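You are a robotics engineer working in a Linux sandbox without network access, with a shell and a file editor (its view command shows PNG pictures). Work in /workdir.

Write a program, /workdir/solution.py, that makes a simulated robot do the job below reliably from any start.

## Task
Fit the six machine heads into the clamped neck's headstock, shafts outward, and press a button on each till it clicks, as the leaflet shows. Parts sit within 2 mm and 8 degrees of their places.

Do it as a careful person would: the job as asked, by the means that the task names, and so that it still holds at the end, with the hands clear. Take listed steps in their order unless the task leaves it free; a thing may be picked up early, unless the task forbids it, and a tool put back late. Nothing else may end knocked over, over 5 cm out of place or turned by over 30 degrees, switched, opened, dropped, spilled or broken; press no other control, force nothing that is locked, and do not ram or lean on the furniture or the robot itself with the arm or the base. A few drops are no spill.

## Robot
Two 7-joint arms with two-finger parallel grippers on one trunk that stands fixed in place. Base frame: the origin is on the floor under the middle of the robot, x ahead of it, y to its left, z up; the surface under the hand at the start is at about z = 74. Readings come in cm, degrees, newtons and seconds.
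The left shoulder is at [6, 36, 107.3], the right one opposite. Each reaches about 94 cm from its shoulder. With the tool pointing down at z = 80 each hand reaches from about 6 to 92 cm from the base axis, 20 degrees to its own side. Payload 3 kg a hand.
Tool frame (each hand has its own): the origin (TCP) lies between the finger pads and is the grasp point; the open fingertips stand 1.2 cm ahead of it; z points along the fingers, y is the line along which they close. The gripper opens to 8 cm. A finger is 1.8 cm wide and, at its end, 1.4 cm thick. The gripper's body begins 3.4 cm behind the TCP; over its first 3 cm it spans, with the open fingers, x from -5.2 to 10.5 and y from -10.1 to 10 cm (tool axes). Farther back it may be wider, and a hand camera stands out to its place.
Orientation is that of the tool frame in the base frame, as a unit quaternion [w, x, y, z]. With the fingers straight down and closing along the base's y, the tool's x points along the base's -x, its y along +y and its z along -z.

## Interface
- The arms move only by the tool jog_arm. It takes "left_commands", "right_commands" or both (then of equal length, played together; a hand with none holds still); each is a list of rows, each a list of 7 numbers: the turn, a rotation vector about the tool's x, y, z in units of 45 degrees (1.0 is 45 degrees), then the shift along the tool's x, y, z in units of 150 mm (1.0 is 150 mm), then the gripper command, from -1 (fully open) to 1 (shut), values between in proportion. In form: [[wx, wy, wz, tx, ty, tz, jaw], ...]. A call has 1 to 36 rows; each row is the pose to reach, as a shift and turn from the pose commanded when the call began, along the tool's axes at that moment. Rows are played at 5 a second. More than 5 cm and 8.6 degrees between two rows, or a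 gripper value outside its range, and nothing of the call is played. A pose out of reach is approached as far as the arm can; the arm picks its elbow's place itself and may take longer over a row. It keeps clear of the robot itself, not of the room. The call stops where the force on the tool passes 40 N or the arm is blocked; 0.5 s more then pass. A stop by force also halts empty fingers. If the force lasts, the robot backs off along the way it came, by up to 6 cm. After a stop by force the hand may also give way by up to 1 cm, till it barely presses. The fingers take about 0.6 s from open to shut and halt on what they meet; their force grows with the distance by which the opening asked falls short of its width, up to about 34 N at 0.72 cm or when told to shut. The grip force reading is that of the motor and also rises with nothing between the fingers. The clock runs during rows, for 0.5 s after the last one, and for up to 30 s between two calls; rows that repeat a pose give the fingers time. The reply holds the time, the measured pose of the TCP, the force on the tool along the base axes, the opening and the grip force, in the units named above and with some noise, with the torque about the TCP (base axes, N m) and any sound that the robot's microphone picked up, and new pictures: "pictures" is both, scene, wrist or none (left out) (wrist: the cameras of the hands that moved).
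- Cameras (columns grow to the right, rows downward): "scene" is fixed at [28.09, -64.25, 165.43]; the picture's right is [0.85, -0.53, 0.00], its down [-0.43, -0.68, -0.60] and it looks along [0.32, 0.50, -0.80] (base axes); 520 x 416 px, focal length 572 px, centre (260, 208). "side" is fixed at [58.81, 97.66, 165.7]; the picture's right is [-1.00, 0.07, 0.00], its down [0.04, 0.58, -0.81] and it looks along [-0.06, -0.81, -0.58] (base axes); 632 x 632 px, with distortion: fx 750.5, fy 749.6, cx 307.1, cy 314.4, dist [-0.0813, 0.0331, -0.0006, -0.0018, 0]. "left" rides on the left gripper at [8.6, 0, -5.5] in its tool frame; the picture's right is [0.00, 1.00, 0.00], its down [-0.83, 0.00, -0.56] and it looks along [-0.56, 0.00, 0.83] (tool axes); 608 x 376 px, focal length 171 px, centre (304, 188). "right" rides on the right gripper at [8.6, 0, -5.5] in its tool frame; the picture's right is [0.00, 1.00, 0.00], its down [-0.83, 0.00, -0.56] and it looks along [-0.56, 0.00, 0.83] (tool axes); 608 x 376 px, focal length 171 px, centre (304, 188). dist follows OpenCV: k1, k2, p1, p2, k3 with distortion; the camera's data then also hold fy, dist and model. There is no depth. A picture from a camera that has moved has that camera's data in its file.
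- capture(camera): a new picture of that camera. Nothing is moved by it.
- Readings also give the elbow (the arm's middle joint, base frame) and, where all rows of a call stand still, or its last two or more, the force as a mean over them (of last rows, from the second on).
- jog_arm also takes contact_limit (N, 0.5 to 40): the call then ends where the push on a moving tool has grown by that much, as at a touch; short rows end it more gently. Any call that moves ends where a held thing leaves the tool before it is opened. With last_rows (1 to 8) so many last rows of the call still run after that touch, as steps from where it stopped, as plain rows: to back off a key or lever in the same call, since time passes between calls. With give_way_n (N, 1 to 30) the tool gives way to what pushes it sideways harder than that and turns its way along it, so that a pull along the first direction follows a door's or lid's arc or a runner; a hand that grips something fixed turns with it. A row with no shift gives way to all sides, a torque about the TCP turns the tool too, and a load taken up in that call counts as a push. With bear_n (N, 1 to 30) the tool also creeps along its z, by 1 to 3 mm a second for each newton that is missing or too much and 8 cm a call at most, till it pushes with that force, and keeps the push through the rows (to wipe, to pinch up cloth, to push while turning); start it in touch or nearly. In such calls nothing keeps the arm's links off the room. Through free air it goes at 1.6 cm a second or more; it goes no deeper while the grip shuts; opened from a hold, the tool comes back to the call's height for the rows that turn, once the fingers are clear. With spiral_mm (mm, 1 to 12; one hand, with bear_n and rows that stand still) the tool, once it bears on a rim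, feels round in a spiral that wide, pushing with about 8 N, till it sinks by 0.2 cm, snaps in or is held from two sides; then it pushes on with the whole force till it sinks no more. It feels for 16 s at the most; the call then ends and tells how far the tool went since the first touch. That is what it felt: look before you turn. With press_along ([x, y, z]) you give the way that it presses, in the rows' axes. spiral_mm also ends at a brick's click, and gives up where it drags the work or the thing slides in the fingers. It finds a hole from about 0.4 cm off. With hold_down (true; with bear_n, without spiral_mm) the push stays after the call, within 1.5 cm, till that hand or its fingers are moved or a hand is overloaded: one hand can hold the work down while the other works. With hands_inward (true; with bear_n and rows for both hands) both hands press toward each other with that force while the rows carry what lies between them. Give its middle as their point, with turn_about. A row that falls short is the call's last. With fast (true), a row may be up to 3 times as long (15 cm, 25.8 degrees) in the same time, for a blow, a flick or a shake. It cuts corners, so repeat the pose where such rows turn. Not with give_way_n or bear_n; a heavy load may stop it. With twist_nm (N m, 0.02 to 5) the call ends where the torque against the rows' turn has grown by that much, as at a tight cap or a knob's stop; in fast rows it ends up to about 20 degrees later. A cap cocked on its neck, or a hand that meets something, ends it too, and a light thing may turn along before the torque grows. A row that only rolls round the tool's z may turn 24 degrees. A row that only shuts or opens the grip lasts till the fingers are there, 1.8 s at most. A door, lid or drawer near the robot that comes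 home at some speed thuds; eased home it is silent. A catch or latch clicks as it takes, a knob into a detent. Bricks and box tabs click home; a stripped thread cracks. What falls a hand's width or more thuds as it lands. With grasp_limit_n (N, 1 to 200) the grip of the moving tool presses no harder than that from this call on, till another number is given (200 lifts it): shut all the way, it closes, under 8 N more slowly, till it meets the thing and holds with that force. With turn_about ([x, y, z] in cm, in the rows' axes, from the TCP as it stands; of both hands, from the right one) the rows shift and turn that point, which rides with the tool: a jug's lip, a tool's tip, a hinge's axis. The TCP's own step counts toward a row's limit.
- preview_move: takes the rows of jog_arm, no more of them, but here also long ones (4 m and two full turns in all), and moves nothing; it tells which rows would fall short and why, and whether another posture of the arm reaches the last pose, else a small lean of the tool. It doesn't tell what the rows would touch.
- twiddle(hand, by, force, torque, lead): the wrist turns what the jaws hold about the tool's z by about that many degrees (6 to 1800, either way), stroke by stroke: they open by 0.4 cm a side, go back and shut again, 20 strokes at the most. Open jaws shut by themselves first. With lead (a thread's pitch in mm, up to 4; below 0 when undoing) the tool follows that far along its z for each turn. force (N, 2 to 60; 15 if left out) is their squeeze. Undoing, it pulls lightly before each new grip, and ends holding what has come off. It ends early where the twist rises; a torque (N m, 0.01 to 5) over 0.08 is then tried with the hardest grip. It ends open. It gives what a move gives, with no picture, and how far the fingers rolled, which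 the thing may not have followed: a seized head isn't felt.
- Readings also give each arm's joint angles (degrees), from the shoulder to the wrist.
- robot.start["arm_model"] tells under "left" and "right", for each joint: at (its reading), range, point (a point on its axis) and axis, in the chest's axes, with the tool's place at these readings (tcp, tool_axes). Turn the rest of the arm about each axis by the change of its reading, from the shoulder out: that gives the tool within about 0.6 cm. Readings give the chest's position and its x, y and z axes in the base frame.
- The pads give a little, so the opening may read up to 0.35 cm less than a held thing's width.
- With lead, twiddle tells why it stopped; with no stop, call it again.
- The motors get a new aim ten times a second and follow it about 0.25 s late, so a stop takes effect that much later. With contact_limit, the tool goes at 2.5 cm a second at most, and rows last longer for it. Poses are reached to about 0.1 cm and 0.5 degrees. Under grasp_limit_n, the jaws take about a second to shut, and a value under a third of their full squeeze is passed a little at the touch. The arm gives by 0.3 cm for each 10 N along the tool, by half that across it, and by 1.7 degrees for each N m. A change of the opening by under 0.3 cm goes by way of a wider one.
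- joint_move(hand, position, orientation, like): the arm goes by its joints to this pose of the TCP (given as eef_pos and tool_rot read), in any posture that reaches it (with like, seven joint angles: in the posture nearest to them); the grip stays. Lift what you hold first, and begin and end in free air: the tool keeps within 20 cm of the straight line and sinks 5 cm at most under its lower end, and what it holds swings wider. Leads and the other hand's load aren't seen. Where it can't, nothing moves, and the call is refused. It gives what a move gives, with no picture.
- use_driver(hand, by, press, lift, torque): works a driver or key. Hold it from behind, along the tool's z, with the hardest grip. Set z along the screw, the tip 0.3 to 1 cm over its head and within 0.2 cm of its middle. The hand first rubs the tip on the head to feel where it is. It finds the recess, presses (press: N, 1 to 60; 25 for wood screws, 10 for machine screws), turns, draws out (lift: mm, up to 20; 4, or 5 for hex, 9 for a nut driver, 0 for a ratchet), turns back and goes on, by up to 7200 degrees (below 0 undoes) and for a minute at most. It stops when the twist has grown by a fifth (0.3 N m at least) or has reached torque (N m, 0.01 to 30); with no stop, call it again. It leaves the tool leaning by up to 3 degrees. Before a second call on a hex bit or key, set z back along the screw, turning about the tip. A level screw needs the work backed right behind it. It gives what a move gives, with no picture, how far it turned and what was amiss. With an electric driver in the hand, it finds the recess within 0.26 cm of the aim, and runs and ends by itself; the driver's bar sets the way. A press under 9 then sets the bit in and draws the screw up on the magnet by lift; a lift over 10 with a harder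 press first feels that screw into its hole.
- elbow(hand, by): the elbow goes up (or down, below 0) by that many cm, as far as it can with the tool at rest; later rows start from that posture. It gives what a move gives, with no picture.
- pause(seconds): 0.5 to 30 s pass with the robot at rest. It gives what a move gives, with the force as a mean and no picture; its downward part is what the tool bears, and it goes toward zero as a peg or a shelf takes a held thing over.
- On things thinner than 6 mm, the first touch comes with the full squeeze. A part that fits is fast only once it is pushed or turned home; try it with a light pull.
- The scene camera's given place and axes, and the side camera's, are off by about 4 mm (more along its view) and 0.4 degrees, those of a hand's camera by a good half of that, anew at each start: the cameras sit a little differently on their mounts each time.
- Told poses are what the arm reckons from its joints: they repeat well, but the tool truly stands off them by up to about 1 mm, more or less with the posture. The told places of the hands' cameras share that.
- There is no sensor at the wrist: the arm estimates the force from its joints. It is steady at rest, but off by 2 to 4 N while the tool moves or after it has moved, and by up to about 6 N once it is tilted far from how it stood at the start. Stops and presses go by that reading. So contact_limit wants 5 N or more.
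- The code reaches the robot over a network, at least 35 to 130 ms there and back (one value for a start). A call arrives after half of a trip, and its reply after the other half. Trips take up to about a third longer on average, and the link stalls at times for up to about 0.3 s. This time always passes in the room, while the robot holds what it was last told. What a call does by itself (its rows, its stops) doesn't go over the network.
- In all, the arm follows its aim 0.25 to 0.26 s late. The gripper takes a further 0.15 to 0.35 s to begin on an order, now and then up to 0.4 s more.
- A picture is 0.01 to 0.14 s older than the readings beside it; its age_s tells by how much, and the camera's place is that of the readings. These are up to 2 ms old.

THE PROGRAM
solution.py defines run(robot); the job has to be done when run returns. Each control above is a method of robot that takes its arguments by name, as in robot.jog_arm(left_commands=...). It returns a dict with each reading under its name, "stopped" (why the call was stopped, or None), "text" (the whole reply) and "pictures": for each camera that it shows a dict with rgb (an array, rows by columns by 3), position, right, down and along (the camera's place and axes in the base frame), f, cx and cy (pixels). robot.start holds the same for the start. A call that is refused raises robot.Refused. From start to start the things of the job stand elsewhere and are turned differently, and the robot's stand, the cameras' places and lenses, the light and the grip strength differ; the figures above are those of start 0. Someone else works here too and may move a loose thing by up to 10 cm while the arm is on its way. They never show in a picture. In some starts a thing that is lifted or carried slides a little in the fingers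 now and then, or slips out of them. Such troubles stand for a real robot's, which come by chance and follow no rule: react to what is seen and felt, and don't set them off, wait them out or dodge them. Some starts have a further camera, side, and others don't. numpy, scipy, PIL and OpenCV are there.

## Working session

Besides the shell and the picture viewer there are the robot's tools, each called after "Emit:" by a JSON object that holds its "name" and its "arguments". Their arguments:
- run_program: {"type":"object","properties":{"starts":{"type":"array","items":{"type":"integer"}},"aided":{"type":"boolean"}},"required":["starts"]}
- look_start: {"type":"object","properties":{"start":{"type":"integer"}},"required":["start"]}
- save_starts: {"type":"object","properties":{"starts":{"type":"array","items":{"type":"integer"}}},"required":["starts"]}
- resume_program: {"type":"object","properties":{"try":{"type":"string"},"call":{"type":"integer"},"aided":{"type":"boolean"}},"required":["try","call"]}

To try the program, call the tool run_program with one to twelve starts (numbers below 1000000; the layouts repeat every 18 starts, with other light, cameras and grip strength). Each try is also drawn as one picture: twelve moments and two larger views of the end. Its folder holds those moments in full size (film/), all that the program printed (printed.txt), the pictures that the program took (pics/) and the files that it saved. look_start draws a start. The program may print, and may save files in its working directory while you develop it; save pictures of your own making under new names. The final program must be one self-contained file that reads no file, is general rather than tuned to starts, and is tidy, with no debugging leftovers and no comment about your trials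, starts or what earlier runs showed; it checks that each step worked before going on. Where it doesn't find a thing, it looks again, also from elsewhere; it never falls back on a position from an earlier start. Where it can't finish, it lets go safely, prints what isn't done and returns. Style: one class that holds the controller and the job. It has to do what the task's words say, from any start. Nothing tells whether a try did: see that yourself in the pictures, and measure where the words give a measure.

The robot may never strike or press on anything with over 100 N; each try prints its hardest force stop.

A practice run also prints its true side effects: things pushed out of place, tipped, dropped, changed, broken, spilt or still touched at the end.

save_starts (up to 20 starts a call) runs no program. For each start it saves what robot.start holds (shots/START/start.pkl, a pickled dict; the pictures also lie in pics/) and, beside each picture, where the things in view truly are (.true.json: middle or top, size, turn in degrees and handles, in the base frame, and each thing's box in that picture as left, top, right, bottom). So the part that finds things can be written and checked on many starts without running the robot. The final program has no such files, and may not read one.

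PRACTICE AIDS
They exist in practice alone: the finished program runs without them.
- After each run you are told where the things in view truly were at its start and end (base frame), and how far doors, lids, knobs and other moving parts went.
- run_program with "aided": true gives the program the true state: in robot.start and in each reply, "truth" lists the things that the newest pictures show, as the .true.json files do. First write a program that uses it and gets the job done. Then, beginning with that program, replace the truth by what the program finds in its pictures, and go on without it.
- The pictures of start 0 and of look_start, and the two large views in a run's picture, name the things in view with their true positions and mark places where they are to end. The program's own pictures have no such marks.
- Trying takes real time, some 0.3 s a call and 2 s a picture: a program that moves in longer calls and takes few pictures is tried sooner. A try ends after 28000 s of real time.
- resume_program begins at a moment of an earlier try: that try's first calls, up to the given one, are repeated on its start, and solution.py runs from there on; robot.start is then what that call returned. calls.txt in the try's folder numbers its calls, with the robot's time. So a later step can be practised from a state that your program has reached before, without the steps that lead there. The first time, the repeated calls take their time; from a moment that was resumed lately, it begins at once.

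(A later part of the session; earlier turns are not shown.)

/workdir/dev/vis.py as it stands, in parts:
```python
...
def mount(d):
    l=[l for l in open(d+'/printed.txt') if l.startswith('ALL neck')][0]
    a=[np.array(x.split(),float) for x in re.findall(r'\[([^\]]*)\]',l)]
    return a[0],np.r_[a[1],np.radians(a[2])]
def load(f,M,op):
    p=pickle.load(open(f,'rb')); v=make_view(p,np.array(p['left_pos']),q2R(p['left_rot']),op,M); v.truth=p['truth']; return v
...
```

```bash
cd /workdir
cat > src/job.py <<'E'
"""Fits six machine heads into a headstock and presses a button on each.

The left arm does the work, guided by its hand camera. Lengths are in cm and
angles in degrees. A "frame" is a rotation matrix with z up; its x runs along
a head's shaft, from a button's collar to its back, or, for the hand, away from
the camera.
"""
from itertools import permutations, product
from types import SimpleNamespace

import cv2
import numpy as np
from numpy.linalg import norm
from scipy.optimize import least_squares
from scipy.spatial import ConvexHull
from scipy.spatial.transform import Rotation
from scipy.stats import qmc

X, Y, Z = np.eye(3)
DOWN = np.diag([-1.0, 1.0, -1.0])  # tool axes of an upright frame
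SAMPLES = np.vstack([np.zeros(6), 2 * qmc.Halton(6, scramble=False).random(2500) - 1])


def upright(yaw, pitch=0.0, roll=0.0):
    return Rotation.from_euler("ZYX", [yaw, pitch, roll], degrees=True).as_matrix()


def angles(frame):
    """Yaw, pitch and roll, with the yaw in the range that the left wrist can turn through."""
    yaw, pitch, roll = Rotation.from_matrix(frame).as_euler("ZYX", degrees=True)
    return np.array([(yaw + 250) % 360 - 250, pitch, roll])


def solid(points):
    points = np.array(points, float)
    return SimpleNamespace(points=points, planes=np.unique(ConvexHull(points).equations.round(5), axis=0))


def rod(axis, stations, height=0.0):
    """A round solid; stations are pairs of a place along the axis and a radius."""
    turn = np.linspace(0, 2 * np.pi, 24, endpoint=False)
    ring = np.outer(np.cos(turn), np.roll(axis, 1)) + np.outer(np.sin(turn), np.roll(axis, 2))
    return solid(np.vstack([height * Z + at * axis + radius * ring for at, radius in stations]))


def slab(corners, low, high):
    return solid([(x, side * y, z) for x, y in corners for side in (1, -1) for z in (low, high)])


# Heights are counted from the headstock's top face.
TABLE, DRILLED_BLOCK, GROOVED_BLOCK, CRUISE = -6.2, -3.0, -4.4, 8.0
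HOLES = np.array([(side * 2.3, row * 4.0, 0.0) for side in (1, -1) for row in (-1, 0, 1)])

# A head's origin is where its post leaves the housing.
SHAFT_HEIGHT, SHAFT_STOP, SHAFT_END, POST_LENGTH = 0.7, 2.33, 3.33, 2.6
HEAD_TOP = [rod(Z, [(1.08, 0.97), (1.27, 0.65), (1.35, 0.2)]),
            slab([(-1.55, 0.355), (-0.6, 0.355)], 0.0, 0.29),
            rod(X, [(-1.12, 0.445), (-0.6, 0.445)], SHAFT_HEIGHT),
            rod(X, [(0.6, 0.445), (1.86, 0.445)], SHAFT_HEIGHT),
            rod(X, [(1.5, 0.33), (SHAFT_STOP, 0.33)], SHAFT_HEIGHT),
            rod(X, [(2.0, 0.19), (SHAFT_END, 0.19)], SHAFT_HEIGHT)]
HEAD = HEAD_TOP + [rod(Z, [(0.0, 0.95), (1.05, 0.95)]),
                   rod(Z, [(0.0, 0.48), (-1.03, 0.48), (-1.28, 0.3)]),
                   rod(Z, [(-1.0, 0.3), (-POST_LENGTH, 0.3)])]

# A button's origin is the mouth of its bore; in an upright frame it stands on its edge.
BUTTON_LENGTH, BUTTON_MIDDLE, BUTTON_RADIUS = 2.2, 1.38, 1.07
BUTTON = [solid([(x, y, side * z) for y in (-0.4, 0.4) for side in (1, -1) for x, z in
                 [(0.58, 0.4), (0.81, BUTTON_RADIUS), (1.87, BUTTON_RADIUS), (2.1, 0.97), (BUTTON_LENGTH, 0.82)]]),
          rod(X, [(0.0, 0.4), (0.7, 0.4)]),
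          rod(X, [(-0.03, 0.2), (-0.02, 0.2)])]

# The hand, in its upright frame: one finger from its pad outward, and the underside of the body.
FINGER_TIP, FINGER_SIDE, FINGER_THICK = 1.25, 0.9, 1.4
FINGER = [solid([(x, y, z) for z, *ys in part for y in ys for x in (-FINGER_SIDE, FINGER_SIDE)])
          for part in ([(-FINGER_TIP, 0, 1.45), (0.9, 0, 1.9)], [(0, 0.9, 1.7), (3.4, 1.3, 4.6)])]
UNDERSIDE = np.array([(x, y, 3.4) for x in (-3.2, 0, 3.2) for y in np.linspace(-10, 10, 11)]
                     + [(x, y, 3.4) for x in (-10.5, -8, -5.5, 5.2) for y in (-2.5, 2.5)])

HEADS = SimpleNamespace(name="head", solids=HEAD_TOP, base=DRILLED_BLOCK, floor=DRILLED_BLOCK, glint=1.0,
                        middle=0.4, rows=6.8, across=True, yaw=0.0, opening=3.4, widths=(1.4, 2.2), sure=0.5)
BUTTONS = SimpleNamespace(name="button", solids=BUTTON, base=GROOVED_BLOCK + 0.5, floor=GROOVED_BLOCK, glint=0.5,
                          middle=1.2, rows=5.2, across=False, yaw=-90.0, opening=2.2, widths=(0.5, 1.0), sure=0.55)


class Setback(Exception):
    """A step did not work; it can be tried again."""


class MachineHeadJob:
    def __init__(self, robot):
        self.robot = robot
        self.take(robot.start)
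        self.shoulder = np.array(robot.start["chest position"]) + (6.0, 36.0, 0.0)
        self.opening = 8.0
        self.mount = np.zeros(6)
        self.centre, self.neck = None, None
        self.held = None
        self.stock = {"head": [], "button": []}
        self.seats = []

    # ------------------------------------------------------------------ moving

    def take(self, reply):
        self.reply = reply
        self.place, self.frame = self.pose_of("left")
        return reply

    def pose_of(self, hand):
        w, x, y, z = self.reply[hand + "_tool_rot"]
        return np.array(self.reply[hand + "_eef_pos"], float), Rotation.from_quat([x, y, z, w]).as_matrix() @ DOWN

    def jog(self, rows, hand="left", **limits):
        jaw = 1 - self.opening / 4 if hand == "left" else -1.0
        self.take(self.robot.jog_arm(**{hand + "_commands": [[*map(float, row), jaw] for row in rows]}, **limits))
        if self.held and self.reply["left_opening"] < 0.3 or "left the tool" in (self.reply["stopped"] or ""):
            self.held = None
            raise Setback("the part slipped out of the fingers")
        if self.reply["stopped"] and "contact_limit" not in limits:
            raise Setback(f"the arm was stopped: {self.reply['stopped']}")

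    def move(self, *stops, hand="left", **limits):
        """Passes through stops of (place, frame, cm per row); returns how far it ends from the last."""
        place, frame = self.pose_of(hand)
        turn, track = angles(frame), []
        for goal, goal_frame, step in stops:
            aim = angles(goal_frame)
            count = int(max(norm(goal - place) / step, norm(aim - turn) / 7.5)) + 1
            track += [(place + (goal - place) * k, upright(*(turn + (aim - turn) * k)))
                      for k in np.arange(1, count + 1) / count]
            place, turn = goal, aim
        track.append(track[-1])
        while track:
            here, frame = self.pose_of(hand)
            tool, rows = frame @ DOWN, []
            while track and len(rows) < 36:
                rotation = Rotation.from_matrix(tool.T @ track[0][1] @ DOWN).as_rotvec(degrees=True)
                if norm(rotation) > 160:
                    break
                rows.append([*rotation / 45, *tool.T @ (track.pop(0)[0] - here) / 15])
            self.jog(rows, hand, **limits)
            if self.reply["stopped"] or track and norm(self.pose_of(hand)[0] - here - tool @ rows[-1][3:] * 15) > 0.8:
                break
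        return norm(place - self.pose_of(hand)[0])

    def settle(self, place, frame, within=0.04):
        for _ in range(3):
            if self.move((place, frame, 1.0)) < within:
                break

    def rise(self, by, step=1.0):
        self.move((self.place + by * Z, self.frame, step))

    def set_fingers(self, opening):
        """Opens to that width; 0 shuts with the full grip."""
        self.opening = opening
        if opening:
            self.held = None
        self.jog([np.zeros(6)] * 2)
        return self.reply["left_opening"]

    def travel(self, place, frame):
        """Goes over everything at cruising height, and turns only on the robot's side of the neck,
        where the hand is clear of the leaflet."""
        stops = []
        if norm((place - self.place)[:2]) > 6 or abs(angles(frame) - angles(self.frame))[0] > 20:
            cruise = self.centre[2] + CRUISE
            ends = [np.r_[p[:2], max(p[2], cruise)] for p in (self.place, place)]
            lane = [p - self.neck[:, 0] * max((p - self.centre) @ self.neck[:, 0] + 2, 0) for p in ends]
            stops = [(ends[0], self.frame, 3.0), (lane[0], self.frame, 4.0), (lane[1], frame, 4.0), (ends[1], frame, 4.0)]
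        if self.move(*stops, (place, frame, 2.5)) > 0.5 and self.move((place, frame, 2.5)) > 1.0:
            raise Setback("a pose is out of reach")

    def margin(self, place, frame):
        """Zero if the arm reaches this pose with ease and the hand's body is clear; below zero if not."""
        wrist = place + 20.7 * frame[:, 2] - self.shoulder
        radial = wrist - frame[:, 2] * (wrist @ frame[:, 2])
        slack = 71.9 - norm(wrist - 8.8 * radial / norm(radial))
        x, y, z = ((place + UNDERSIDE @ frame.T - self.centre) @ self.neck).T
        deck = np.where((abs(x) < 4.5) & (y < 8.5), 0.0, DRILLED_BLOCK + 0.3)
        deck = np.where((abs(x) < 7.5) & (abs(y) < 5.7), 1.35, deck)
        return min(slack - 1.5, 3 * ((z - deck).min() - 0.3), 0.0)

    def lean(self, pose, pitches, rolls=(0,), then=lambda pitch: 0.0):
        """Of the poses pose(pitch, roll), the least leaning one that the hand can take, and its margin."""
        options = []
        for pitch in pitches:
            later = then(pitch)
            for roll in rolls:
                place, frame = pose(pitch, roll)
                margin = self.margin(place, frame) + later
                options.append((30 * margin - abs(pitch) - 1.5 * abs(roll), place, frame, margin))
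        return max(options, key=lambda option: option[0])[1:]

    @staticmethod
    def finger_drop(frame, opening):
        """How far the lowest corner of the fingertips lies under the TCP."""
        return abs(frame[2]) @ (FINGER_SIDE, opening / 2 + FINGER_THICK, FINGER_TIP)

    # ------------------------------------------------------------------ seeing

    def look(self):
        picture = self.robot.capture(camera="left")["pictures"]["left"]
        axes = Rotation.from_matrix(np.stack([picture[k] for k in ("right", "down", "along")], 1)).as_matrix()
        view = SimpleNamespace(rgb=picture["rgb"].astype(np.float32), f=picture["f"],
                               centre=np.array([picture["cx"], picture["cy"]]) - 0.5,
                               told=(np.array(picture["position"], float), axes),
                               place=self.place, frame=self.frame, opening=self.reply["left_opening"])
        # Edge maps hold the doubled angle of the colour gradient, so either side may be the brighter.
        soft = cv2.GaussianBlur(16 * np.sqrt(view.rgb), (0, 0), 0.6)
        gx, gy = (cv2.Sobel(soft, -1, *order, scale=1 / 8) for order in ((1, 0), (0, 1)))
        xx, yy, xy = (gx * gx).mean(2), (gy * gy).mean(2), (gx * gy).mean(2)
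        energy = (xx + yy + 16)[..., None]
        view.edges = np.dstack([xx - yy, 2 * xy]) / energy
        view.sharp = view.edges * (energy / 100) ** 0.25
        view.wide = cv2.GaussianBlur(view.sharp, (0, 0), 1.2)
        return self.mounted(view, self.mount)

    @staticmethod
    def mounted(view, mount):
        """Corrects the camera's told pose by the shift and turn of its mount."""
        eye, axes = view.told
        view.eye, view.axes = eye + axes @ mount[:3], axes @ Rotation.from_rotvec(mount[3:]).as_matrix()
        return view

    @staticmethod
    def project(view, points):
        local = (points - view.eye) @ view.axes
        return view.centre + view.f * local[..., :2] / np.maximum(local[..., 2:], 0.1)

    @staticmethod
    def sample(image, pixels, order=cv2.INTER_LINEAR):
        pixels = pixels.astype(np.float32)
        return cv2.remap(image, pixels[..., 0], pixels[..., 1], order)

    @staticmethod
    def hidden(body, points, eye, margin):
        """Which points lie in the convex body or behind it."""
        outside = points @ body.planes[:, :3].T + body.planes[:, 3] - margin
        rate = (eye - points) @ body.planes[:, :3].T
        crossing = -outside / np.where(abs(rate) < 1e-9, 1e-9, rate)
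        return np.where(rate < 0, crossing, 0).max(1).clip(0) < np.where(rate >= 0, crossing, 1).min(1)

    def in_sight(self, view, points):
        """Which points lie in the picture, hidden neither by the fingers nor by the hand's body."""
        pixels = self.project(view, points)
        seen = (pixels > 1).all(1) & (pixels < (view.rgb.shape[1] - 2, 0.855 * view.rgb.shape[0])).all(1)
        for side, part in product((1, -1), FINGER):
            ends = [(p - view.place) @ view.frame * (1, side, 1) - view.opening / 2 * Y for p in (points, view.eye)]
            seen &= ~self.hidden(part, *ends, 0.05)
        return seen

    def outline(self, view, solids, origin, frame, floor):
        """The visible outline: points in the part's frame, and the doubled angles of their normals."""
        points, normals = [], []
        for body in solids:
            pixels = self.project(view, origin + body.points @ frame.T).astype(np.float32)
            hull = cv2.convexHull(pixels, returnPoints=False)[:, 0]
            corners, sides = body.points[hull], pixels[np.roll(hull, -1)] - pixels[hull]
            run = np.r_[0, np.cumsum(norm(sides, axis=1))]
            at = np.arange(0.75, run[-1], 1.5)
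            k = np.searchsorted(run, at) - 1
            rim = corners[k] + ((at - run[k]) / np.diff(run)[k])[:, None] * (np.roll(corners, -1, 0) - corners)[k]
            seen = np.ones(len(rim), bool)
            for other in solids:
                if other is not body:
                    seen &= ~self.hidden(other, rim, (view.eye - origin) @ frame, 0.01)
            doubled = 2 * np.arctan2(sides[k, 0], -sides[k, 1])
            points.append(rim[seen])
            normals.append(np.stack([np.cos(doubled), np.sin(doubled)], 1)[seen])
        points, normals = np.vstack(points), np.vstack(normals)
        world = origin + points @ frame.T
        seen = (world[:, 2] > floor) & self.in_sight(view, world)
        return points[seen], normals[seen]

    def fit(self, view, solids, origin, frame, spread, pivot=(0, 0, 0), floor=0.0, pull=0.0, tries=1500):
        """The pose near the given one whose outline best follows the picture's edges.

        spread bounds the shift along and the turn about the part's axes through pivot; pull weighs against each.
        """
        def poses(changes):
            frames = frame @ Rotation.from_rotvec(changes[:, 3:], degrees=True).as_matrix()
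            return origin + (changes[:, :3] + pivot) @ frame.T - frames @ np.array(pivot, float), frames

        def scores(edges, changes):
            origins, frames = poses(changes)
            points, normals = self.outline(view, solids, origins[0], frames[0], floor)
            if len(points) < 8:
                return np.zeros(len(changes))
            pixels = self.project(view, origins[:, None] + points @ frames.transpose(0, 2, 1))
            return (self.sample(edges, pixels) * normals).sum(2).mean(1)

        spread, best = np.array(spread, float), np.zeros(6)
        for stage, width in enumerate([1, 0.35, 0.18, 0.09, 0.045, 0.02]):
            changes = np.clip(best + width * spread * SAMPLES[:200 if stage else tries], -spread, spread)
            merit = scores(view.wide if stage < 2 else view.sharp, changes)
            merit = merit - (pull * (changes / np.maximum(spread, 1e-9)) ** 2).sum(1)
            best = changes[merit.argmax()]
        origins, frames = poses(best[None])
        return SimpleNamespace(origin=origins[0], frame=frames[0], change=best, merit=merit.max(),
                               score=scores(view.edges, best[None])[0])

    def fit_turned(self, view, solids, origin, frame, yaws, spread, pivot=(0, 0, 0), **options):
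        """The best of fits begun at several turns about the part's z."""
        frames = [frame @ upright(yaw) for yaw in yaws]
        return max((self.fit(view, solids, origin + (frame - f) @ np.array(pivot, float), f, spread, pivot, **options)
                    for f in frames), key=lambda found: found.merit)

    @staticmethod
    def nearest_in_line(view, seen, expected):
        """A picture gives no depth: the point on the line of sight that is nearest to the expected one."""
        ray = (seen - view.eye) / norm(seen - view.eye)
        return seen + ray * ((expected - seen) @ ray)

    # ------------------------------------------------------------------ the headstock

    def hole_pattern(self, view, height, half=30.0, cell=0.125):
        """Six dark spots on red wood: their score, middle and yaw."""
        steps = np.arange(-half, half, cell)
        grid = np.stack(np.broadcast_arrays(view.place[0] + steps[:, None], view.place[1] + steps, height), -1)
        top = self.sample(view.rgb, self.project(view, grid), cv2.INTER_CUBIC)
        radius = np.hypot(*np.mgrid[-8:9, -8:9]) * cell
        inner, ring = (cv2.filter2D(top, -1, (mask / mask.sum()).astype(np.float32))
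                       for mask in (radius < 0.35, (radius > 0.7) & (radius < 0.95)))
        red = np.clip((ring[..., 0] / (ring[..., 1] + 1) - 1.1) / 0.15, 0, 1)
        dark = np.sqrt(cv2.dilate(np.clip(1 - inner[..., 0] / (ring[..., 0] + 1), 0, 0.5) * red, np.ones((3, 3))))
        found = []
        for yaw in np.arange(-90.0, 90.0, 2.0):
            shifts = np.round(HOLES @ upright(yaw).T / cell).astype(int)
            total = cv2.GaussianBlur(sum(np.roll(dark, -s[:2], (0, 1)) for s in shifts) / 6, (0, 0), 0.8)
            found.append((total.max(), grid[np.unravel_index(total.argmax(), total.shape)], yaw))
        return max(found, key=lambda f: f[0])

    def hole_rim(self, view, hole, reach):
        """Pixels of a hole's rim, their outward normals, and the directions in which they lie from its middle."""
        if reach is None:
            u, v = self.project(view, hole).astype(int)
            window = cv2.GaussianBlur(view.rgb[..., 0], (0, 0), 3)[v - 9:v + 10, u - 9:u + 10]
            row, column = np.unravel_index(window.argmin(), window.shape)
            return np.array([[u - 9.0 + column, v - 9.0 + row]] * 2), np.eye(2), np.zeros((2, 3))
        turn = np.linspace(0, 2 * np.pi, 40, endpoint=False)
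        spokes = np.stack([np.cos(turn), np.sin(turn), 0 * turn], 1)
        pixels = self.project(view, hole + 0.5 * spokes)
        normals = (np.roll(pixels, -1, 0) - np.roll(pixels, 1, 0)) @ [[0, -1], [1, 0]]
        normals *= (np.sign(((pixels - pixels.mean(0)) * normals).sum(1)) / norm(normals, axis=1))[:, None]
        steps = np.arange(-reach, reach + 0.01, 0.25)
        profile = self.sample(view.rgb[..., 0], pixels[:, None] + normals[:, None] * steps[:, None], cv2.INTER_CUBIC)
        rise = profile[:, 2:] - profile[:, :-2]
        k = np.clip(rise.argmax(1), 1, rise.shape[1] - 2)
        before, peak, after = (rise[np.arange(len(k)), k + shift] for shift in (-1, 0, 1))
        offset = steps[k + 1] + 0.25 * np.clip(0.5 * (before - after) / np.minimum(before - 2 * peak + after, -1e-6), -1, 1)
        clear = peak > 5
        return (pixels + normals * offset[:, None])[clear], normals[clear], spokes[clear]

    def adjust(self, views, centre, yaw):
        """Solves for the headstock's pose and the camera's mount together; also gives the misfit in pixels."""
        def holes(x):
            return x[:3] + HOLES @ upright(x[3]).T

        def misfit(x, rims):
            places = holes(x)
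            for view in views:
                self.mounted(view, x[4:10])
            return np.concatenate([((self.project(view, places[k] + x[10] * spokes) - pixels) * normals).sum(1)
                                   for view, k, pixels, normals, spokes in rims]
                                  + [0.3 * x[4:7], 20 * x[7:10], 0.1 * (x[10:] - 0.5)])

        x = np.r_[centre, yaw, np.zeros(6), 0.5]
        for reach in (None, 4, 3, 2, 2):
            rims = []
            for view in views:
                self.mounted(view, x[4:10])
                clear = [self.in_sight(view, hole + 1.2 * np.array([X, -X, Y, -Y])).all() for hole in holes(x)]
                rims += [(view, k, *self.hole_rim(view, hole, reach)) for k, hole in enumerate(holes(x)) if clear[k]]
            result = least_squares(misfit, x, loss="soft_l1", f_scale=0.3, x_scale="jac", args=(rims,))
            x = result.x
        return x, np.median(abs(result.fun)) if len(result.fun) > 300 else np.inf

    def find_headstock(self):
        for x, y in ((60, 8), (52, -4), (62, -10), (60, 22), (42, 8)):
            self.move((np.array([x, y, 107.0]), upright(0), 4.0))
            score, centre, yaw = self.hole_pattern(self.look(), 74.0 - TABLE)
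            if score < 0.3:
                continue
            self.centre, self.neck, views = centre, upright(yaw), []
            for offset, turn, pitch in (((2, 0, 9), 0, 0), ((0, 0, 5), 0, 15), ((2, 0, 5), 0, -20),
                                        ((0, -3, 6), -90, 0), ((-4, 0, 5), -180, 0)):
                place, frame = centre + self.neck @ offset, upright(yaw + turn, pitch)
                while self.margin(place, frame) < 0 and norm(place - centre) < 15:
                    place = place + (self.shoulder - place) / 80
                self.move((place, frame, 3.5))
                views.append(self.look())
            solution, misfit = self.adjust(views, centre, yaw)
            if misfit < 0.5:
                self.centre, self.neck, self.mount = solution[:3], upright(solution[3]), solution[4:10]
                self.seats = [SimpleNamespace(name=f"{'far' if hole[0] > 0 else 'near'} hole {k % 3 + 1}",
                                              origin=self.centre + self.neck @ hole,
                                              frame=self.neck @ upright(0 if hole[0] > 0 else 180),
                                              head=False, button=False) for k, hole in enumerate(HOLES)]
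                return
            self.rise(107.0 - self.place[2], 4.0)
        raise Setback("the headstock was not found")

    # ------------------------------------------------------------------ the loose parts

    def pale_spots(self, view, height):
        """Where small pale things lie, if they are at that height."""
        pale = cv2.GaussianBlur(view.rgb[..., [0, 2]].min(2), (0, 0), 1.0)
        size = int(3.5 * view.f / (view.eye[2] - height)) | 1
        ground = cv2.morphologyEx(pale, cv2.MORPH_OPEN, np.ones((size, size), np.uint8))
        around = cv2.medianBlur(pale.astype(np.uint8), size + 8)
        mask = (pale > 1.45 * around + 10) & (pale > ground + 25)
        _, _, stats, middles = cv2.connectedComponentsWithStats(mask.astype(np.uint8))
        spots = []
        for pixel, area in zip(middles[1:], stats[1:, cv2.CC_STAT_AREA]):
            ray = view.axes @ np.r_[(pixel - view.centre) / view.f, 1]
            depth = (height - view.eye[2]) / ray[2]
            if 0 < depth < 70 and 0.4 < area * (depth / view.f) ** 2 < 9:
                spots.append(view.eye + depth * ray)
        return [spot for spot in spots if self.in_sight(view, spot[None])[0]]

    @staticmethod
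    def rack(kind, spots):
        """The most spots that stand in two rows of three like these parts in their block, and the parts' yaw."""
        best = (0.0, [], kind.yaw)
        for first, second in permutations(spots, 2):
            if abs(norm(second - first) - 5.2) > 0.7:
                continue
            along = (second - first) / norm(second - first)
            for back, side in product((0, 1), (1, -1)):
                slots = [first + (k - back) * 5.2 * along + row * side * kind.rows * np.cross(Z, along)
                         for k in range(3) for row in range(2)]
                misses = norm(np.array(spots)[:, None] - slots, axis=2).min(1)
                merit = np.sum(np.where(misses < 1.1, 1 - 0.2 * misses, 0))
                if merit > best[0]:
                    yaw = np.degrees(np.arctan2(along[1], along[0])) + 90 * kind.across
                    best = (merit, [s for s, miss in zip(spots, misses) if miss < 1.1],
                            kind.yaw + (yaw - kind.yaw + 90) % 180 - 90)
        return best[1:]

    def survey(self, kind):
        """Looks over the table for the block that holds these parts, and lists them."""
        wanted = sum(not getattr(seat, kind.name) for seat in self.seats)
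        best = ([], kind.yaw)
        for x, y in ((-6, 22), (-16, 22), (4, 18), (-6, 34), (-18, 6)):
            self.travel(self.centre + self.neck @ (x + 6 * (kind is BUTTONS), y, 21), self.neck)
            spots = self.pale_spots(self.look(), self.centre[2] + kind.base + kind.glint)
            spots = [s for s in spots if (abs((s - self.centre) @ self.neck) > (8, 8, 99)).any()]
            best = max(best, self.rack(kind, spots), key=lambda rack: len(rack[0]))
            if len(best[0]) >= wanted:
                break
        spots, yaw = best
        frame = upright(yaw)
        self.stock[kind.name] = [SimpleNamespace(origin=s - kind.glint * Z - kind.middle * frame[:, 0], frame=frame)
                                 for s in sorted(spots, key=lambda s: norm(s - self.shoulder))]

    def grasp_pose(self, kind, part, seat):
        """The hand's pose for taking a part, with a lean that also suits the seat."""
        yaw = angles(part.frame)[0]

        def pose(pitch, roll):
            frame = upright(yaw, pitch, roll)
            if kind is HEADS:
                place = part.origin + 0.7 * Z + 0.75 * frame[:, 2]
            else:
                foot = part.origin + part.frame @ (BUTTON_MIDDLE, 0, -BUTTON_RADIUS)
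                place = foot + 1.52 * upright(yaw, 0, roll)[:, 2] + 0.6 * frame[:, 2]
            short = self.centre[2] + kind.floor + 0.2 + self.finger_drop(frame, kind.opening) - place[2]
            return place + max(short, 0) * upright(yaw, 0, roll)[:, 2], frame

        def at_seat(pitch):
            place, frame = pose(pitch, 0)
            hold = SimpleNamespace(origin=(part.origin - place) @ frame, frame=upright(0, -pitch))
            if kind is HEADS:
                return self.margin(*self.hand_for(hold, seat.origin, seat.frame))
            return self.threading_pose(hold, seat.origin + seat.frame @ (SHAFT_END + 0.5, 0, SHAFT_HEIGHT), seat.frame)[2]

        rolls = (0,) if kind is HEADS else range(-12, 13, 2)
        return self.lean(pose, range(-18, 22, 3), rolls, at_seat)[:2]

    @staticmethod
    def hand_for(hold, origin, frame):
        """The hand's pose that brings the part, held like this, to this pose."""
        hand = frame @ hold.frame.T
        return origin - hand @ hold.origin, hand

    def close_look(self, kind, guess, seat):
        """Hovers over a listed part and measures its pose; None if it isn't there."""
        for _ in range(3):
            place, frame = self.grasp_pose(kind, guess, seat)
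            self.opening = kind.opening
            self.travel(place + 4.5 * Z, frame)
            view = self.look()
            options = dict(pivot=kind.middle * X, floor=self.centre[2] + kind.floor)
            part = self.fit_turned(view, kind.solids, guess.origin, guess.frame, (0, 180), (1.2, 1.2, 0, 0, 0, 12),
                                   tries=2500, **options)
            if part.score < kind.sure:
                part = self.fit_turned(view, kind.solids, guess.origin, guess.frame, range(0, 360, 24),
                                       (1.5, 1.5, 0, 0, 0, 13), **options)
            if part.score < kind.sure:
                return None
            part = self.fit(view, kind.solids, part.origin, part.frame, (0.2, 0.2, 0, 0, 0, 4), tries=400, **options)
            if (part.frame.T @ guess.frame)[0, 0] > 0.97:
                return part
            guess = part
        return None

    def fetch(self, kind, seat):
        """Picks the next part from its block."""
        if not self.stock[kind.name]:
            self.survey(kind)
        if not self.stock[kind.name]:
            raise Setback(f"no {kind.name} is in sight")
        part = self.close_look(kind, self.stock[kind.name].pop(0), seat)
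        if part is None:
            self.stock[kind.name] = []
            raise Setback(f"the {kind.name} is no longer where it was")
        self.grasp(kind, part, seat)
        self.move((self.place + (3.2 if kind is HEADS else 1.5) * Z, self.frame, 0.8))

    def grasp(self, kind, part, seat):
        place, frame = self.grasp_pose(kind, part, seat)
        self.settle(place + 1.9 * Z, frame, 0.08)
        if self.move((place, frame, 0.4), contact_limit=9) > 0.25:
            self.stock[kind.name] = []
            raise Setback(f"the fingers met something on the way to the {kind.name}")
        if not kind.widths[0] < self.set_fingers(0) < kind.widths[1]:
            self.set_fingers(kind.opening)
            self.stock[kind.name] = []
            raise Setback(f"the fingers missed the {kind.name}")
        self.held = SimpleNamespace(origin=(part.origin - self.place) @ self.frame * (1, 0, 1),
                                    frame=upright(0, -angles(self.frame)[1]))

    # ------------------------------------------------------------------ heads

    def head_in_hand(self):
        """Measures how the head lies in the fingers now: it may have turned, tipped or slid down."""
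        view = self.look()
        origin, frame = self.place + self.frame @ self.held.origin, self.frame @ self.held.frame
        head = self.fit_turned(view, HEAD, origin - 0.3 * frame[:, 2], frame, (-24, -12, 0, 12, 24),
                               (0.25, 0, 0.8, 0, 12, 8), SHAFT_HEIGHT * Z, pull=0.05 * np.r_[X, 0, 0, 0])
        if head.score > 0.25:
            self.held = SimpleNamespace(origin=(head.origin - self.place) @ self.frame, frame=self.frame.T @ head.frame)

    def head_in_seat(self, seat):
        """Looks at a seat from above; the head in it, or None."""
        head = self.fit_turned(self.look(), HEAD_TOP, seat.origin, seat.frame, (-30, -15, 0, 15, 30),
                               (0.6, 0.3, 0, 0, 0, 9), tries=800)
        return head if head.score > 0.35 else None

    def lower_head(self, seat):
        """Brings the held head down into its hole, lets go and rises; False if the post meets the wood."""
        place, frame = self.hand_for(self.held, seat.origin + 0.1 * Z, seat.frame)
        place[2] = max(place[2], seat.origin[2] + 0.15 + self.finger_drop(frame, 2.6))
        self.move((place, frame, 0.25), contact_limit=8)
        if self.place[2] - place[2] > 1.2:
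            return False
        self.set_fingers(2.6)
        self.rise(3.0)
        return True

    def insert_head(self, seat):
        self.travel(*self.hand_for(self.held, seat.origin + (POST_LENGTH + 1.6) * Z, seat.frame))
        for shift in (0, 0.25, -0.25, 0.5, -0.5):
            self.head_in_hand()
            aim = SimpleNamespace(origin=seat.origin + shift * seat.frame[:, 0], frame=seat.frame)
            self.settle(*self.hand_for(self.held, aim.origin + (POST_LENGTH + 0.4) * Z, aim.frame), 0.08)
            if self.lower_head(aim):
                return
            self.rise(1.5)
        raise Setback("the post does not enter the hole")

    def fit_head(self, seat):
        if not self.held:
            self.fetch(HEADS, seat)
        self.insert_head(seat)
        self.true_head(seat)

    def true_head(self, seat):
        """Checks that the head is down and points straight out, and turns it till it does."""
        for _ in range(4):
            head = self.head_in_seat(seat)
            if head is None:
                raise Setback("no head is seen in the hole")
            seat.head = True
            yaw = angles(seat.frame.T @ head.frame)[0]
            if abs(yaw) < 1.5 and norm(head.origin - seat.origin) < 0.25:
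                return
            place, frame = self.grasp_pose(HEADS, SimpleNamespace(origin=seat.origin, frame=seat.frame), seat)
            frame = upright(np.clip(yaw, -10, 10)) @ frame
            place[2] = max(place[2], seat.origin[2] + 0.25 + self.finger_drop(frame, 2.6))
            self.settle(place + 1.9 * Z, frame, 0.08)
            self.move((place, frame, 0.4), contact_limit=9)
            self.set_fingers(0)
            self.move((place, upright(-yaw) @ frame, 0.4))
            self.set_fingers(2.6)
            self.rise(3.0)

    # ------------------------------------------------------------------ buttons

    def threading_pose(self, hold, mouth, frame):
        """The hand's pose with the bore's mouth at this point; the hand may roll about the shaft."""
        return self.lean(lambda _, roll: self.hand_for(hold, mouth, frame @ upright(0, 0, roll)), (0,), range(-20, 21, 2))

    def thread_button(self, seat):
        """Slides the held button most of the way on to the shaft and lets go."""
        along = seat.frame[:, 0]
        tip = seat.origin + seat.frame @ (SHAFT_END, 0, SHAFT_HEIGHT)
        place, frame, _ = self.threading_pose(self.held, tip + 0.6 * along, seat.frame)
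        self.travel(place + 2.5 * Z, frame)
        for lift in (0, 0.1, -0.1, 0.2, -0.2):
            self.settle(place, frame, 0.1)
            view = self.look()
            head = self.fit(view, HEAD_TOP, seat.origin, seat.frame, (0.3, 0.2, 0, 0, 0, 7))
            aim = self.nearest_in_line(view, head.origin + head.frame @ (SHAFT_END, 0, SHAFT_HEIGHT), tip)
            expected = self.place + self.frame @ self.held.origin
            button = self.fit(view, BUTTON, expected, self.frame @ self.held.frame, (0.5, 0.15, 0, 0, 6, 0))
            mouth = self.nearest_in_line(view, button.origin, expected)
            touch = self.place + aim - mouth + lift * Z
            self.settle(touch + 0.25 * along, frame, 0.03)
            goal = touch - 0.7 * along
            self.move((goal, frame, 0.1))
            if (self.place - goal) @ along < 0.12:
                self.set_fingers(2.0)
                self.rise(2.2)
                return
        raise Setback("the button does not go on to the shaft")

    def level_button(self, seat):
        """Rolls the loose button flat with the shut fingertips."""
        middle = seat.origin + seat.frame @ (SHAFT_STOP + 0.3 + BUTTON_MIDDLE, 0, SHAFT_HEIGHT)
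        yaw = angles(seat.frame)[0]

        def pose(pitch, _):
            frame = upright(yaw, pitch)
            return middle + frame @ (FINGER_SIDE * (pitch < 0), 0, FINGER_TIP), frame

        place, frame, _ = self.lean(lambda pitch, roll: (pose(pitch, roll)[0] + 0.25 * Z, pose(pitch, roll)[1]),
                                    range(0, -22, -3))
        across = self.neck[:, 1]
        self.opening = 0
        self.settle(place - 2.3 * across + 1.5 * Z, frame, 0.1)
        self.move(*[(place + side * across + height * Z, frame, step) for side, height, step in
                    ((-2.3, 0.5, 0.4), (-1.4, 0.5, 0.3), (-0.8, 0.35, 0.15), (-0.4, 0.25, 0.15), (0, 0.15, 0.15),
                     (0, -0.05, 0.08), (0, -0.05, 1.0), (0, 0.8, 0.3))])

    def button_on_shaft(self, seat):
        """Looks at the shaft; the button on it, or None."""
        home = seat.origin + seat.frame @ (SHAFT_STOP, 0, SHAFT_HEIGHT)
        view = self.look()
        button = max((self.fit(view, BUTTON[:2], home + 0.2 * seat.frame[:, 0], seat.frame @ upright(0, 0, roll),
                               (0.5, 0.1, 0, 12, 0, 7), -SHAFT_STOP * X, tries=800) for roll in (70, 90, 110)),
                     key=lambda found: found.merit)
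        if button.score < 0.4:
            return None
        yaw, _, roll = angles(seat.frame.T @ button.frame)
        return SimpleNamespace(gap=(button.origin - home) @ seat.frame[:, 0], yaw=yaw, roll=roll - 90)

    def pressing_pose(self, seat):
        """The hand's pose with its shut fingers against the back of a button that is home."""
        back = seat.origin + seat.frame @ (SHAFT_STOP + BUTTON_LENGTH, 0, SHAFT_HEIGHT + 0.3)
        yaw = angles(seat.frame)[0]

        def pose(pitch, roll):
            frame = upright(yaw, pitch, roll)
            return back + frame @ (FINGER_SIDE, 0, FINGER_TIP - 0.8), frame

        return self.lean(pose, range(0, -22, -3), range(-20, 21, 2))[:2]

    def press_button(self, seat):
        along = seat.frame[:, 0]
        place, frame = self.pressing_pose(seat)
        for _ in range(3):
            self.level_button(seat)
            self.move((place + 1.0 * along + 1.8 * Z, frame, 1.0), (place + 1.0 * along, frame, 0.6))
            button = self.button_on_shaft(seat)
            if button and abs(button.roll) < 4:
                break
            self.rise(2.5)
        else:
            raise Setback("no level button is seen on the shaft")
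        for depth in (0.15, 0.25, 0.35):
            self.settle(place + 0.7 * along, frame)
            self.move((place - depth * along, frame, 0.12))
            if "snap" in self.reply["text"]:
                seat.button = True
                break
        self.move((place + 1.0 * along, frame, 0.4))
        self.button_on_shaft(seat)
        self.rise(2.5)
        if not seat.button:
            raise Setback("the button did not click")

    def fit_button(self, seat):
        if not self.held:
            self.fetch(BUTTONS, seat)
        self.thread_button(seat)
        self.press_button(seat)

    # ------------------------------------------------------------------ the job

    def attempt(self, step, seat, tries=3):
        for _ in range(tries):
            try:
                return step(seat)
            except Setback as setback:
                print(f"{seat.name}: {setback}")
                self.rise(4.0)

    def run(self):
        self.move((np.array([40.0, -50.0, 115.0]), upright(0), 4.0), hand="right")
        self.find_headstock()
        for seat in self.seats:
            self.attempt(self.fit_head, seat)
        for seat in self.seats:
            if seat.head:
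                self.attempt(self.fit_button, seat)
        self.travel(self.centre + self.neck @ (-15, 15, 25), self.neck)


def run(robot):
    MachineHeadJob(robot).run()
E
cat > dev/hooks.py <<'E'


# ======================= dev hooks =======================
import pickle as _pk, sys as _sys, time as _time, traceback as _tb
np.set_printoptions(precision=2, suppress=True, linewidth=200)
class Dev(MachineHeadJob):
    n = 0; truth = None; calls = 0
    def take(self, reply):
        if reply.get('truth'): self.truth = reply['truth']
        return super().take(reply)
    def who(self):
        f = _sys._getframe(2); names = []
        while f and len(names) < 2:
            if f.f_code.co_name not in ('move', 'jog', 'look', 'w', '<genexpr>', 'fit', 'fit_turned'): names.append(f.f_code.co_name)
            f = f.f_back
        return '<'.join(names)
    def jog(self, rows, hand='left', **limits):
        try: super().jog(rows, hand, **limits)
        finally:
            self.calls += 1
            r = self.reply
            extra = [l for l in r['text'].split('\n') if l and not l.startswith(('left_', 'right_', 'chest', 't:', 'left joints', 'right joints'))]
            print(f"  j{self.calls} t{r['t']:.0f} {self.who()} n{len(rows)}", self.place, angles(self.frame).round(1), 'F', np.round(r.get('left_mean force', r['left_force']), 1), 'op', r['left_opening'], r['stopped'] or '', extra or '')
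    def move(self, *stops, **kw):
        e = super().move(*stops, **kw)
        if kw.get('hand', 'left') == 'left': print('      miss', self.place - stops[-1][0])
        return e
    def look(self):
        cap = self.robot.capture; box = {}
        class R:
            def capture(_, **kw): box['r'] = cap(**kw); return box['r']
        real, self.robot = self.robot, R()
        try: v = super().look()
        finally: self.robot = real
        self.calls += 1
        if box['r'].get('truth'): self.truth = box['r']['truth']
        self.n += 1; v.name = f'v{self.n:03d}_{self.who().split("<")[0]}'
        d = {k: x for k, x in vars(v).items() if k not in ('edges', 'sharp', 'wide', 'rgb')}
        d.update(rgb=v.rgb.astype(np.uint8), truth=self.truth, held=self.held, centre_=self.centre, neck=self.neck, mount=self.mount)
        _pk.dump(d, open(v.name + '.pkl', 'wb')); print('  LOOK', v.name, 'call', self.calls)
        return v
    def versus(self, solids, f):
        head = any(solids[0] is s for s in HEAD)
        if not self.truth: return ''
        c = f.origin + f.frame @ ((.89, 0, -.63) if head else (1.1, 0, 0))
        ts = [t for t in self.truth if ('head' if head else 'button') in t['name']]
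        if not ts: return ''
        t = min(ts, key=lambda t: norm(t['centre'] - c))
        return f"| est-true {(c - t['centre']) @ upright(angles(f.frame)[0])} yaw {(angles(f.frame)[0] - t['yaw'] - 90 + 90) % 180 - 90:.0f} tilt {t['tilt']} span {t['foot_top_z'][1] - t['foot_top_z'][0]:.1f}"
    def fit(self, view, solids, *a, **k):
        f = super().fit(view, solids, *a, **k)
        if _sys._getframe(1).f_code.co_name != '<genexpr>': print('  FIT', self.who(), f'{f.score:.2f}', f.change, self.versus(solids, f))
        return f
    def fit_turned(self, view, solids, *a, **k):
        f = super().fit_turned(view, solids, *a, **k)
        print('  FITT', self.who(), f'{f.score:.2f}', f.change, angles(f.frame).round(1), self.versus(solids, f))
        return f
    def button_on_shaft(self, seat):
        b = super().button_on_shaft(seat); print('  SHAFT', seat.name, b and {k: round(float(x), 2) for k, x in vars(b).items()}, self.near(seat, 'button')); return b
    def near(self, seat, name):
        ts = [t for t in self.truth or [] if name in t['name'] and norm(t['centre'] - seat.origin - seat.frame[:, 0] * (3.4 if name == 'button' else .9)) < 2.5]
        return [((t['centre'] - seat.origin) @ seat.frame, t['yaw'], t['tilt'], t['foot_top_z']) for t in ts]
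    def hole_pattern(self, *a, **k):
        r = super().hole_pattern(*a, **k); print('HOLES', r); return r
    def adjust(self, *a):
        r = super().adjust(*a); print('NECK', r[0][:4], r[0][4:7], np.degrees(r[0][7:10]), r[0][10:], round(r[1], 2)); return r
    def survey(self, kind, *a):
        r = super().survey(kind, *a); print('SURVEY', kind.name, [(p.origin.round(1).tolist(), round(angles(p.frame)[0])) for p in self.stock[kind.name]]); return r
    def attempt(self, step, seat, *a, **k):
        print('STEP', step.__name__, seat.name, 'call', self.calls); return super().attempt(step, seat, *a, **k)
def run(robot):
    job = Dev(robot)
    try: job.run()
    except Exception: print('CRASH', _tb.format_exc())
    print('END', [(int(s.head), int(s.button)) for s in job.seats], 't', job.reply['t'], 'cpu', round(_time.process_time()))
    print('\n' * 3000)
E
echo 'cd /workdir; cat src/job.py dev/hooks.py > solution.py; python3 -c "import solution"; rm -rf __pycache__' > dev/build.sh; sh dev/build.sh; python3 - <<'E'
import pickle
s=pickle.load(open('/workdir/shots/0/start.pkl','rb')); print([k for k in s], s['chest position'])
E
```

```text
['stopped', 'text', 't', 'left_eef_pos', 'left_tool_rot', 'left_force', 'left_wrist_torque', 'left_opening', 'left_finger_force', 'left_joint angles', 'left_elbow', 'right_eef_pos', 'right_tool_rot', 'right_force', 'right_wrist_torque', 'right_opening', 'right_finger_force', 'right_joint angles', 'right_elbow', 'chest position', 'chest axes', 'pictures', 'arm_model'] [0.0, -0.0, 107.3]
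```

Emit:
{"name": "run_program", "arguments": {"starts": [1], "aided": true}}

```text
start 1: the program ran to its end; ended at 789 s after 418 calls; force stops 0; side effects: none; picture: runs/013_start1/film.png
truly, at the start (base frame, cm): machine head middle [49.6, 30.6, 76.6], turned -106.0 degrees; machine head middle [48.1, 25.6, 76.6], turned -106.0 degrees; machine head middle [46.7, 20.6, 76.6], turned -106.0 degrees; machine head middle [56.1, 28.7, 76.6], turned -106.0 degrees; machine head middle [54.6, 23.7, 76.6], turned -106.0 degrees; machine head middle [53.2, 18.7, 76.6], turned -106.0 degrees; tuning button middle [66.4, 30.3, 76.3], turned -100.0 degrees; tuning button middle [65.6, 25.2, 76.3], turned -100.0 degrees; tuning button middle [64.7, 20.1, 76.3], turned -100.0 degrees; tuning button middle [71.6, 29.5, 76.3], turned -100.0 degrees; tuning button middle [70.7, 24.3, 76.3], turned -100.0 degrees; tuning button middle [69.8, 19.2, 76.3], turned -100.0 degrees; leaflet middle [93.1, -6.7, 87.3], turned -84.0 degrees; drilled walnut block middle [51.5, 24.6, 75.6], turned -106.0 degrees
truly, at the end (base frame, cm): machine head middle [68.9, 7.0, 79.6], turned -91.0 degrees; machine head middle [68.7, -1.5, 79.7], turned -125.0 degrees; machine head middle [68.9, 3.1, 79.6], turned -88.0 degrees; machine head middle [62.5, 7.0, 79.6], turned 90.0 degrees; machine head middle [62.5, -1.0, 79.6], turned 89.0 degrees; machine head middle [62.5, 3.0, 79.6], turned 90.0 degrees; tuning button middle [71.6, -10.4, 75.0], turned -68.0 degrees; tuning button middle [71.3, -3.4, 80.4], turned -121.0 degrees; tuning button middle [73.6, -1.5, 75.1], turned 1.0 degrees; tuning button middle [71.6, 29.4, 76.3], turned -101.0 degrees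; tuning button middle [71.4, 3.2, 80.9], turned -88.0 degrees; tuning button middle [69.8, 19.2, 76.3], turned -101.0 degrees; drilled walnut block middle [51.5, 24.6, 75.6], turned -106.0 degrees; grooved walnut block middle [68.1, 24.8, 74.9], turned -100.0 degrees
```

```bash
cd /workdir; ls src dev; grep -v '^$' runs/013_start1/printed.txt | cut -c1-190 | head -75
```

```text
dev:
ba.py
base.py
build.sh
exp1.py
geo.py
hooks.py
mont.py
rect.py
slips.py
t.py
v0.py
vis.py

src:
job.py
  j1 t3 run<run n13 [ 51.06  43.1  112.71] [0. 0. 0.] F [ 0.5  0.7 -0.9] op 8.0  
  j2 t6 find_headstock<run n11 [ 60.01   7.97 106.99] [0. 0. 0.] F [ 0.6  1.2 -0.7] op 8.0  
      miss [ 0.01 -0.03 -0.01]
  LOOK v001_find_headstock call 3
HOLES (np.float32(0.70709205), array([65.63,  3.09, 80.2 ]), np.float64(0.0))
  j4 t8 find_headstock<run n7 [67.62  3.12 89.18] [0. 0. 0.] F [-1.2  1.1 -0.6] op 8.0  
      miss [-0.01  0.03 -0.02]
  LOOK v002_find_headstock call 5
  j6 t10 find_headstock<run n4 [65.59  3.15 85.24] [ 0.  14.9  0.1] F [ 1.7  1.6 -0.4] op 8.0  
      miss [-0.04  0.06  0.04]
  LOOK v003_find_headstock call 7
  j8 t12 find_headstock<run n6 [67.68  3.06 85.24] [  0.  -20.2  -0.1] F [-1.8  2.1 -0.2] op 8.0  
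      miss [ 0.05 -0.03  0.04]
  LOOK v004_find_headstock call 9
  j10 t15 find_headstock<run n14 [65.63  0.03 86.14] [-90.    0.2  -0.3] F [ 1.2  1.4 -1. ] op 8.0  
      miss [-0.   -0.06 -0.06]
  LOOK v005_find_headstock call 11
  j12 t19 find_headstock<run n14 [61.68  3.17 85.24] [-180.1    0.1    0.1] F [ 0.1  1.1 -0.5] op 8.0  
      miss [0.05 0.08 0.04]
  LOOK v006_find_headstock call 13
NECK [65.72  3.02 80.22  0.34] [ 0.05  0.1  -0.27] [-0.04  0.02 -0.34] [0.49] 0.12
STEP fit_head far hole 1 call 13
  j14 t25 travel<survey n24 [59.78 22.35 99.62] [-21.   -0.1   0. ] F [ 0.8  0.1 -0.2] op 8.0  
  j15 t26 travel<survey n6 [ 59.54  24.96 101.14] [ 0.1 -0.   0.1] F [-0.1  0.6 -1.3] op 8.0  
      miss [-0.05 -0.02 -0.08]
  LOOK v007_survey call 16
SURVEY head [([47.3, 25.7, 77.2], -17), ([45.8, 20.7, 77.2], -17), ([48.7, 30.7, 77.2], -17), ([53.7, 23.9, 77.2], -17), ([52.2, 18.9, 77.2], -17), ([55.2, 28.9, 77.2], -17)]
  j17 t30 travel<close_look n12 [47.27 25.66 83.24] [-16.7   0.1  -0.1] F [-0.2  1.7 -1.6] op 3.36  
      miss [-0.03 -0.04  0.07]
  LOOK v008_close_look call 18
  FITT close_look<fetch 0.69 [-0.01  0.14  0.    0.    0.    0.77] [-15.8   0.    0. ] | est-true [ 0.09  0.01 -0.01] yaw 0 tilt 90 span 3.9
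  FIT close_look<fetch 0.69 [0.01 0.   0.   0.   0.   0.08] | est-true [ 0.09  0.01 -0.01] yaw 0 tilt 90 span 3.9
  j19 t32 settle<grasp n4 [47.39 25.82 80.56] [-15.6   0.1  -0. ] F [-0.5  0.7 -0.1] op 3.36  
      miss [ 0.05 -0.01 -0.01]
  j20 t34 grasp<fetch n6 [47.34 25.85 78.66] [-15.6   0.2  -0. ] F [-0.6  0.4  0.8] op 3.36  
      miss [ 0.    0.02 -0.01]
  j21 t35 set_fingers<grasp n2 [47.35 25.85 78.65] [-15.6   0.2  -0. ] F [-0.3  0.3  0.8] op 1.8  
  j22 t37 fetch<fit_head n6 [47.29 25.87 81.85] [-15.6   0.2  -0.1] F [ 1.   1.2 -1.2] op 1.8  
      miss [-0.06  0.02 -0.  ]
  j23 t41 travel<insert_head n16 [68.04 -1.01 85.97] [ 0.3 -0.1  0.1] F [ 0.5  2.6 -0.8] op 1.8  
      miss [-0.01 -0.04  0.12]
  LOOK v009_head_in_hand call 24
  FITT head_in_hand<insert_head 0.45 [-0.01  0.    0.29  0.    1.78  1.03] [1.4 1.4 0.1] | est-true [-0.01  0.02 -0.02] yaw 1 tilt 90 span 3.9
  j25 t42 settle<insert_head n3 [67.99 -0.97 84.69] [-0.7 -1.5  0.1] F [ 0.9  1.6 -1.5] op 1.8  
      miss [-0.04 -0.    0.03]
  j26 t46 lower_head<insert_head n13 [68.03 -0.96 81.76] [-0.6 -1.5  0.1] F [ 0.5  0.6 -0.6] op 1.8  
      miss [-0.    0.01 -0.  ]
  j27 t47 set_fingers<lower_head n2 [68.06 -0.93 81.77] [-0.6 -1.7 -0.2] F [ 0.8  0.7 -0.7] op 2.58  
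  j28 t48 rise<lower_head n5 [68.05 -0.96 84.73] [-0.6 -1.7 -0.2] F [-0.8  1.4 -1.3] op 2.58  
      miss [-0.01 -0.03 -0.04]
  LOOK v010_head_in_seat call 29
  FITT head_in_seat<true_head 0.63 [ 0.04 -0.02  0.    0.    0.   -1.07] [-0.7  0.   0. ] | est-true [ 0.08  0.01 -0.01] yaw 0 tilt 90 span 4.0
STEP fit_head far hole 2 call 29
  j30 t53 travel<close_look n17 [45.8  20.8  83.24] [-16.6   0.1  -0.1] F [ 0.1  1.3 -1.2] op 3.39  
      miss [0.01 0.09 0.07]
  LOOK v011_close_look call 31
  FITT close_look<fetch 0.68 [0.09 0.13 0.   0.   0.   0.96] [-15.6   0.    0. ] | est-true [ 0.07 -0.02 -0.01] yaw 0 tilt 90 span 3.9
  FIT close_look<fetch 0.69 [-0.01 -0.    0.    0.    0.   -0.11] | est-true [ 0.07 -0.02 -0.01] yaw 0 tilt 90 span 3.9
  j32 t54 settle<grasp n4 [45.92 20.76 80.6 ] [-16.1   0.2  -0. ] F [ 0.9  1.7 -1. ] op 3.39  
      miss [ 0.02 -0.04  0.03]
  j33 t56 grasp<fetch n6 [45.92 20.75 78.65] [-15.6  -0.1   0.4] F [1.4 0.8 0. ] op 3.39  
      miss [ 0.02 -0.05 -0.02]
  j34 t58 set_fingers<grasp n2 [45.96 20.79 78.65] [-15.6  -0.1   0.4] F [1.2 0.2 0.4] op 1.8  
  j35 t59 fetch<fit_head n6 [45.92 20.83 81.88] [-15.6  -0.1   0.4] F [ 0.9  1.2 -2.3] op 1.8  
      miss [-0.04  0.04  0.03]
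  j36 t63 travel<insert_head n15 [68.11  3.08 85.95] [ 0.5 -0.2 -0.5] F [-0.3  0.3 -1.3] op 1.8  
      miss [0.03 0.05 0.1 ]
  LOOK v012_head_in_hand call 37
  FITT head_in_hand<insert_head 0.44 [-0.01  0.    0.25  0.    0.9  -0.57] [-0.1  0.7 -0.5] | est-true [ 0.12 -0.04  0.03] yaw -0 tilt 90 span 4.0
  j38 t64 settle<insert_head n3 [68.08  3.   84.67] [ 1.  -0.7  0.2] F [-0.1  0.3 -2. ] op 1.8  
      miss [ 0.   -0.03 -0.03]
  j39 t68 lower_head<insert_head n13 [68.13  3.03 81.9 ] [ 1.  -1.1 -0.2] F [ 2.4 -1.4 -0.2] op 1.8  
      miss [ 0.05 -0.    0.1 ]
  j40 t69 set_fingers<lower_head n2 [68.04  3.13 81.81] [ 0.5 -1.1 -0.2] F [ 1.4 -0.2 -1.1] op 2.58  
  j41 t71 rise<lower_head n5 [68.07  3.11 84.8 ] [ 0.5 -1.1 -0.2] F [ 0.6  1.2 -0.8] op 2.58  
```

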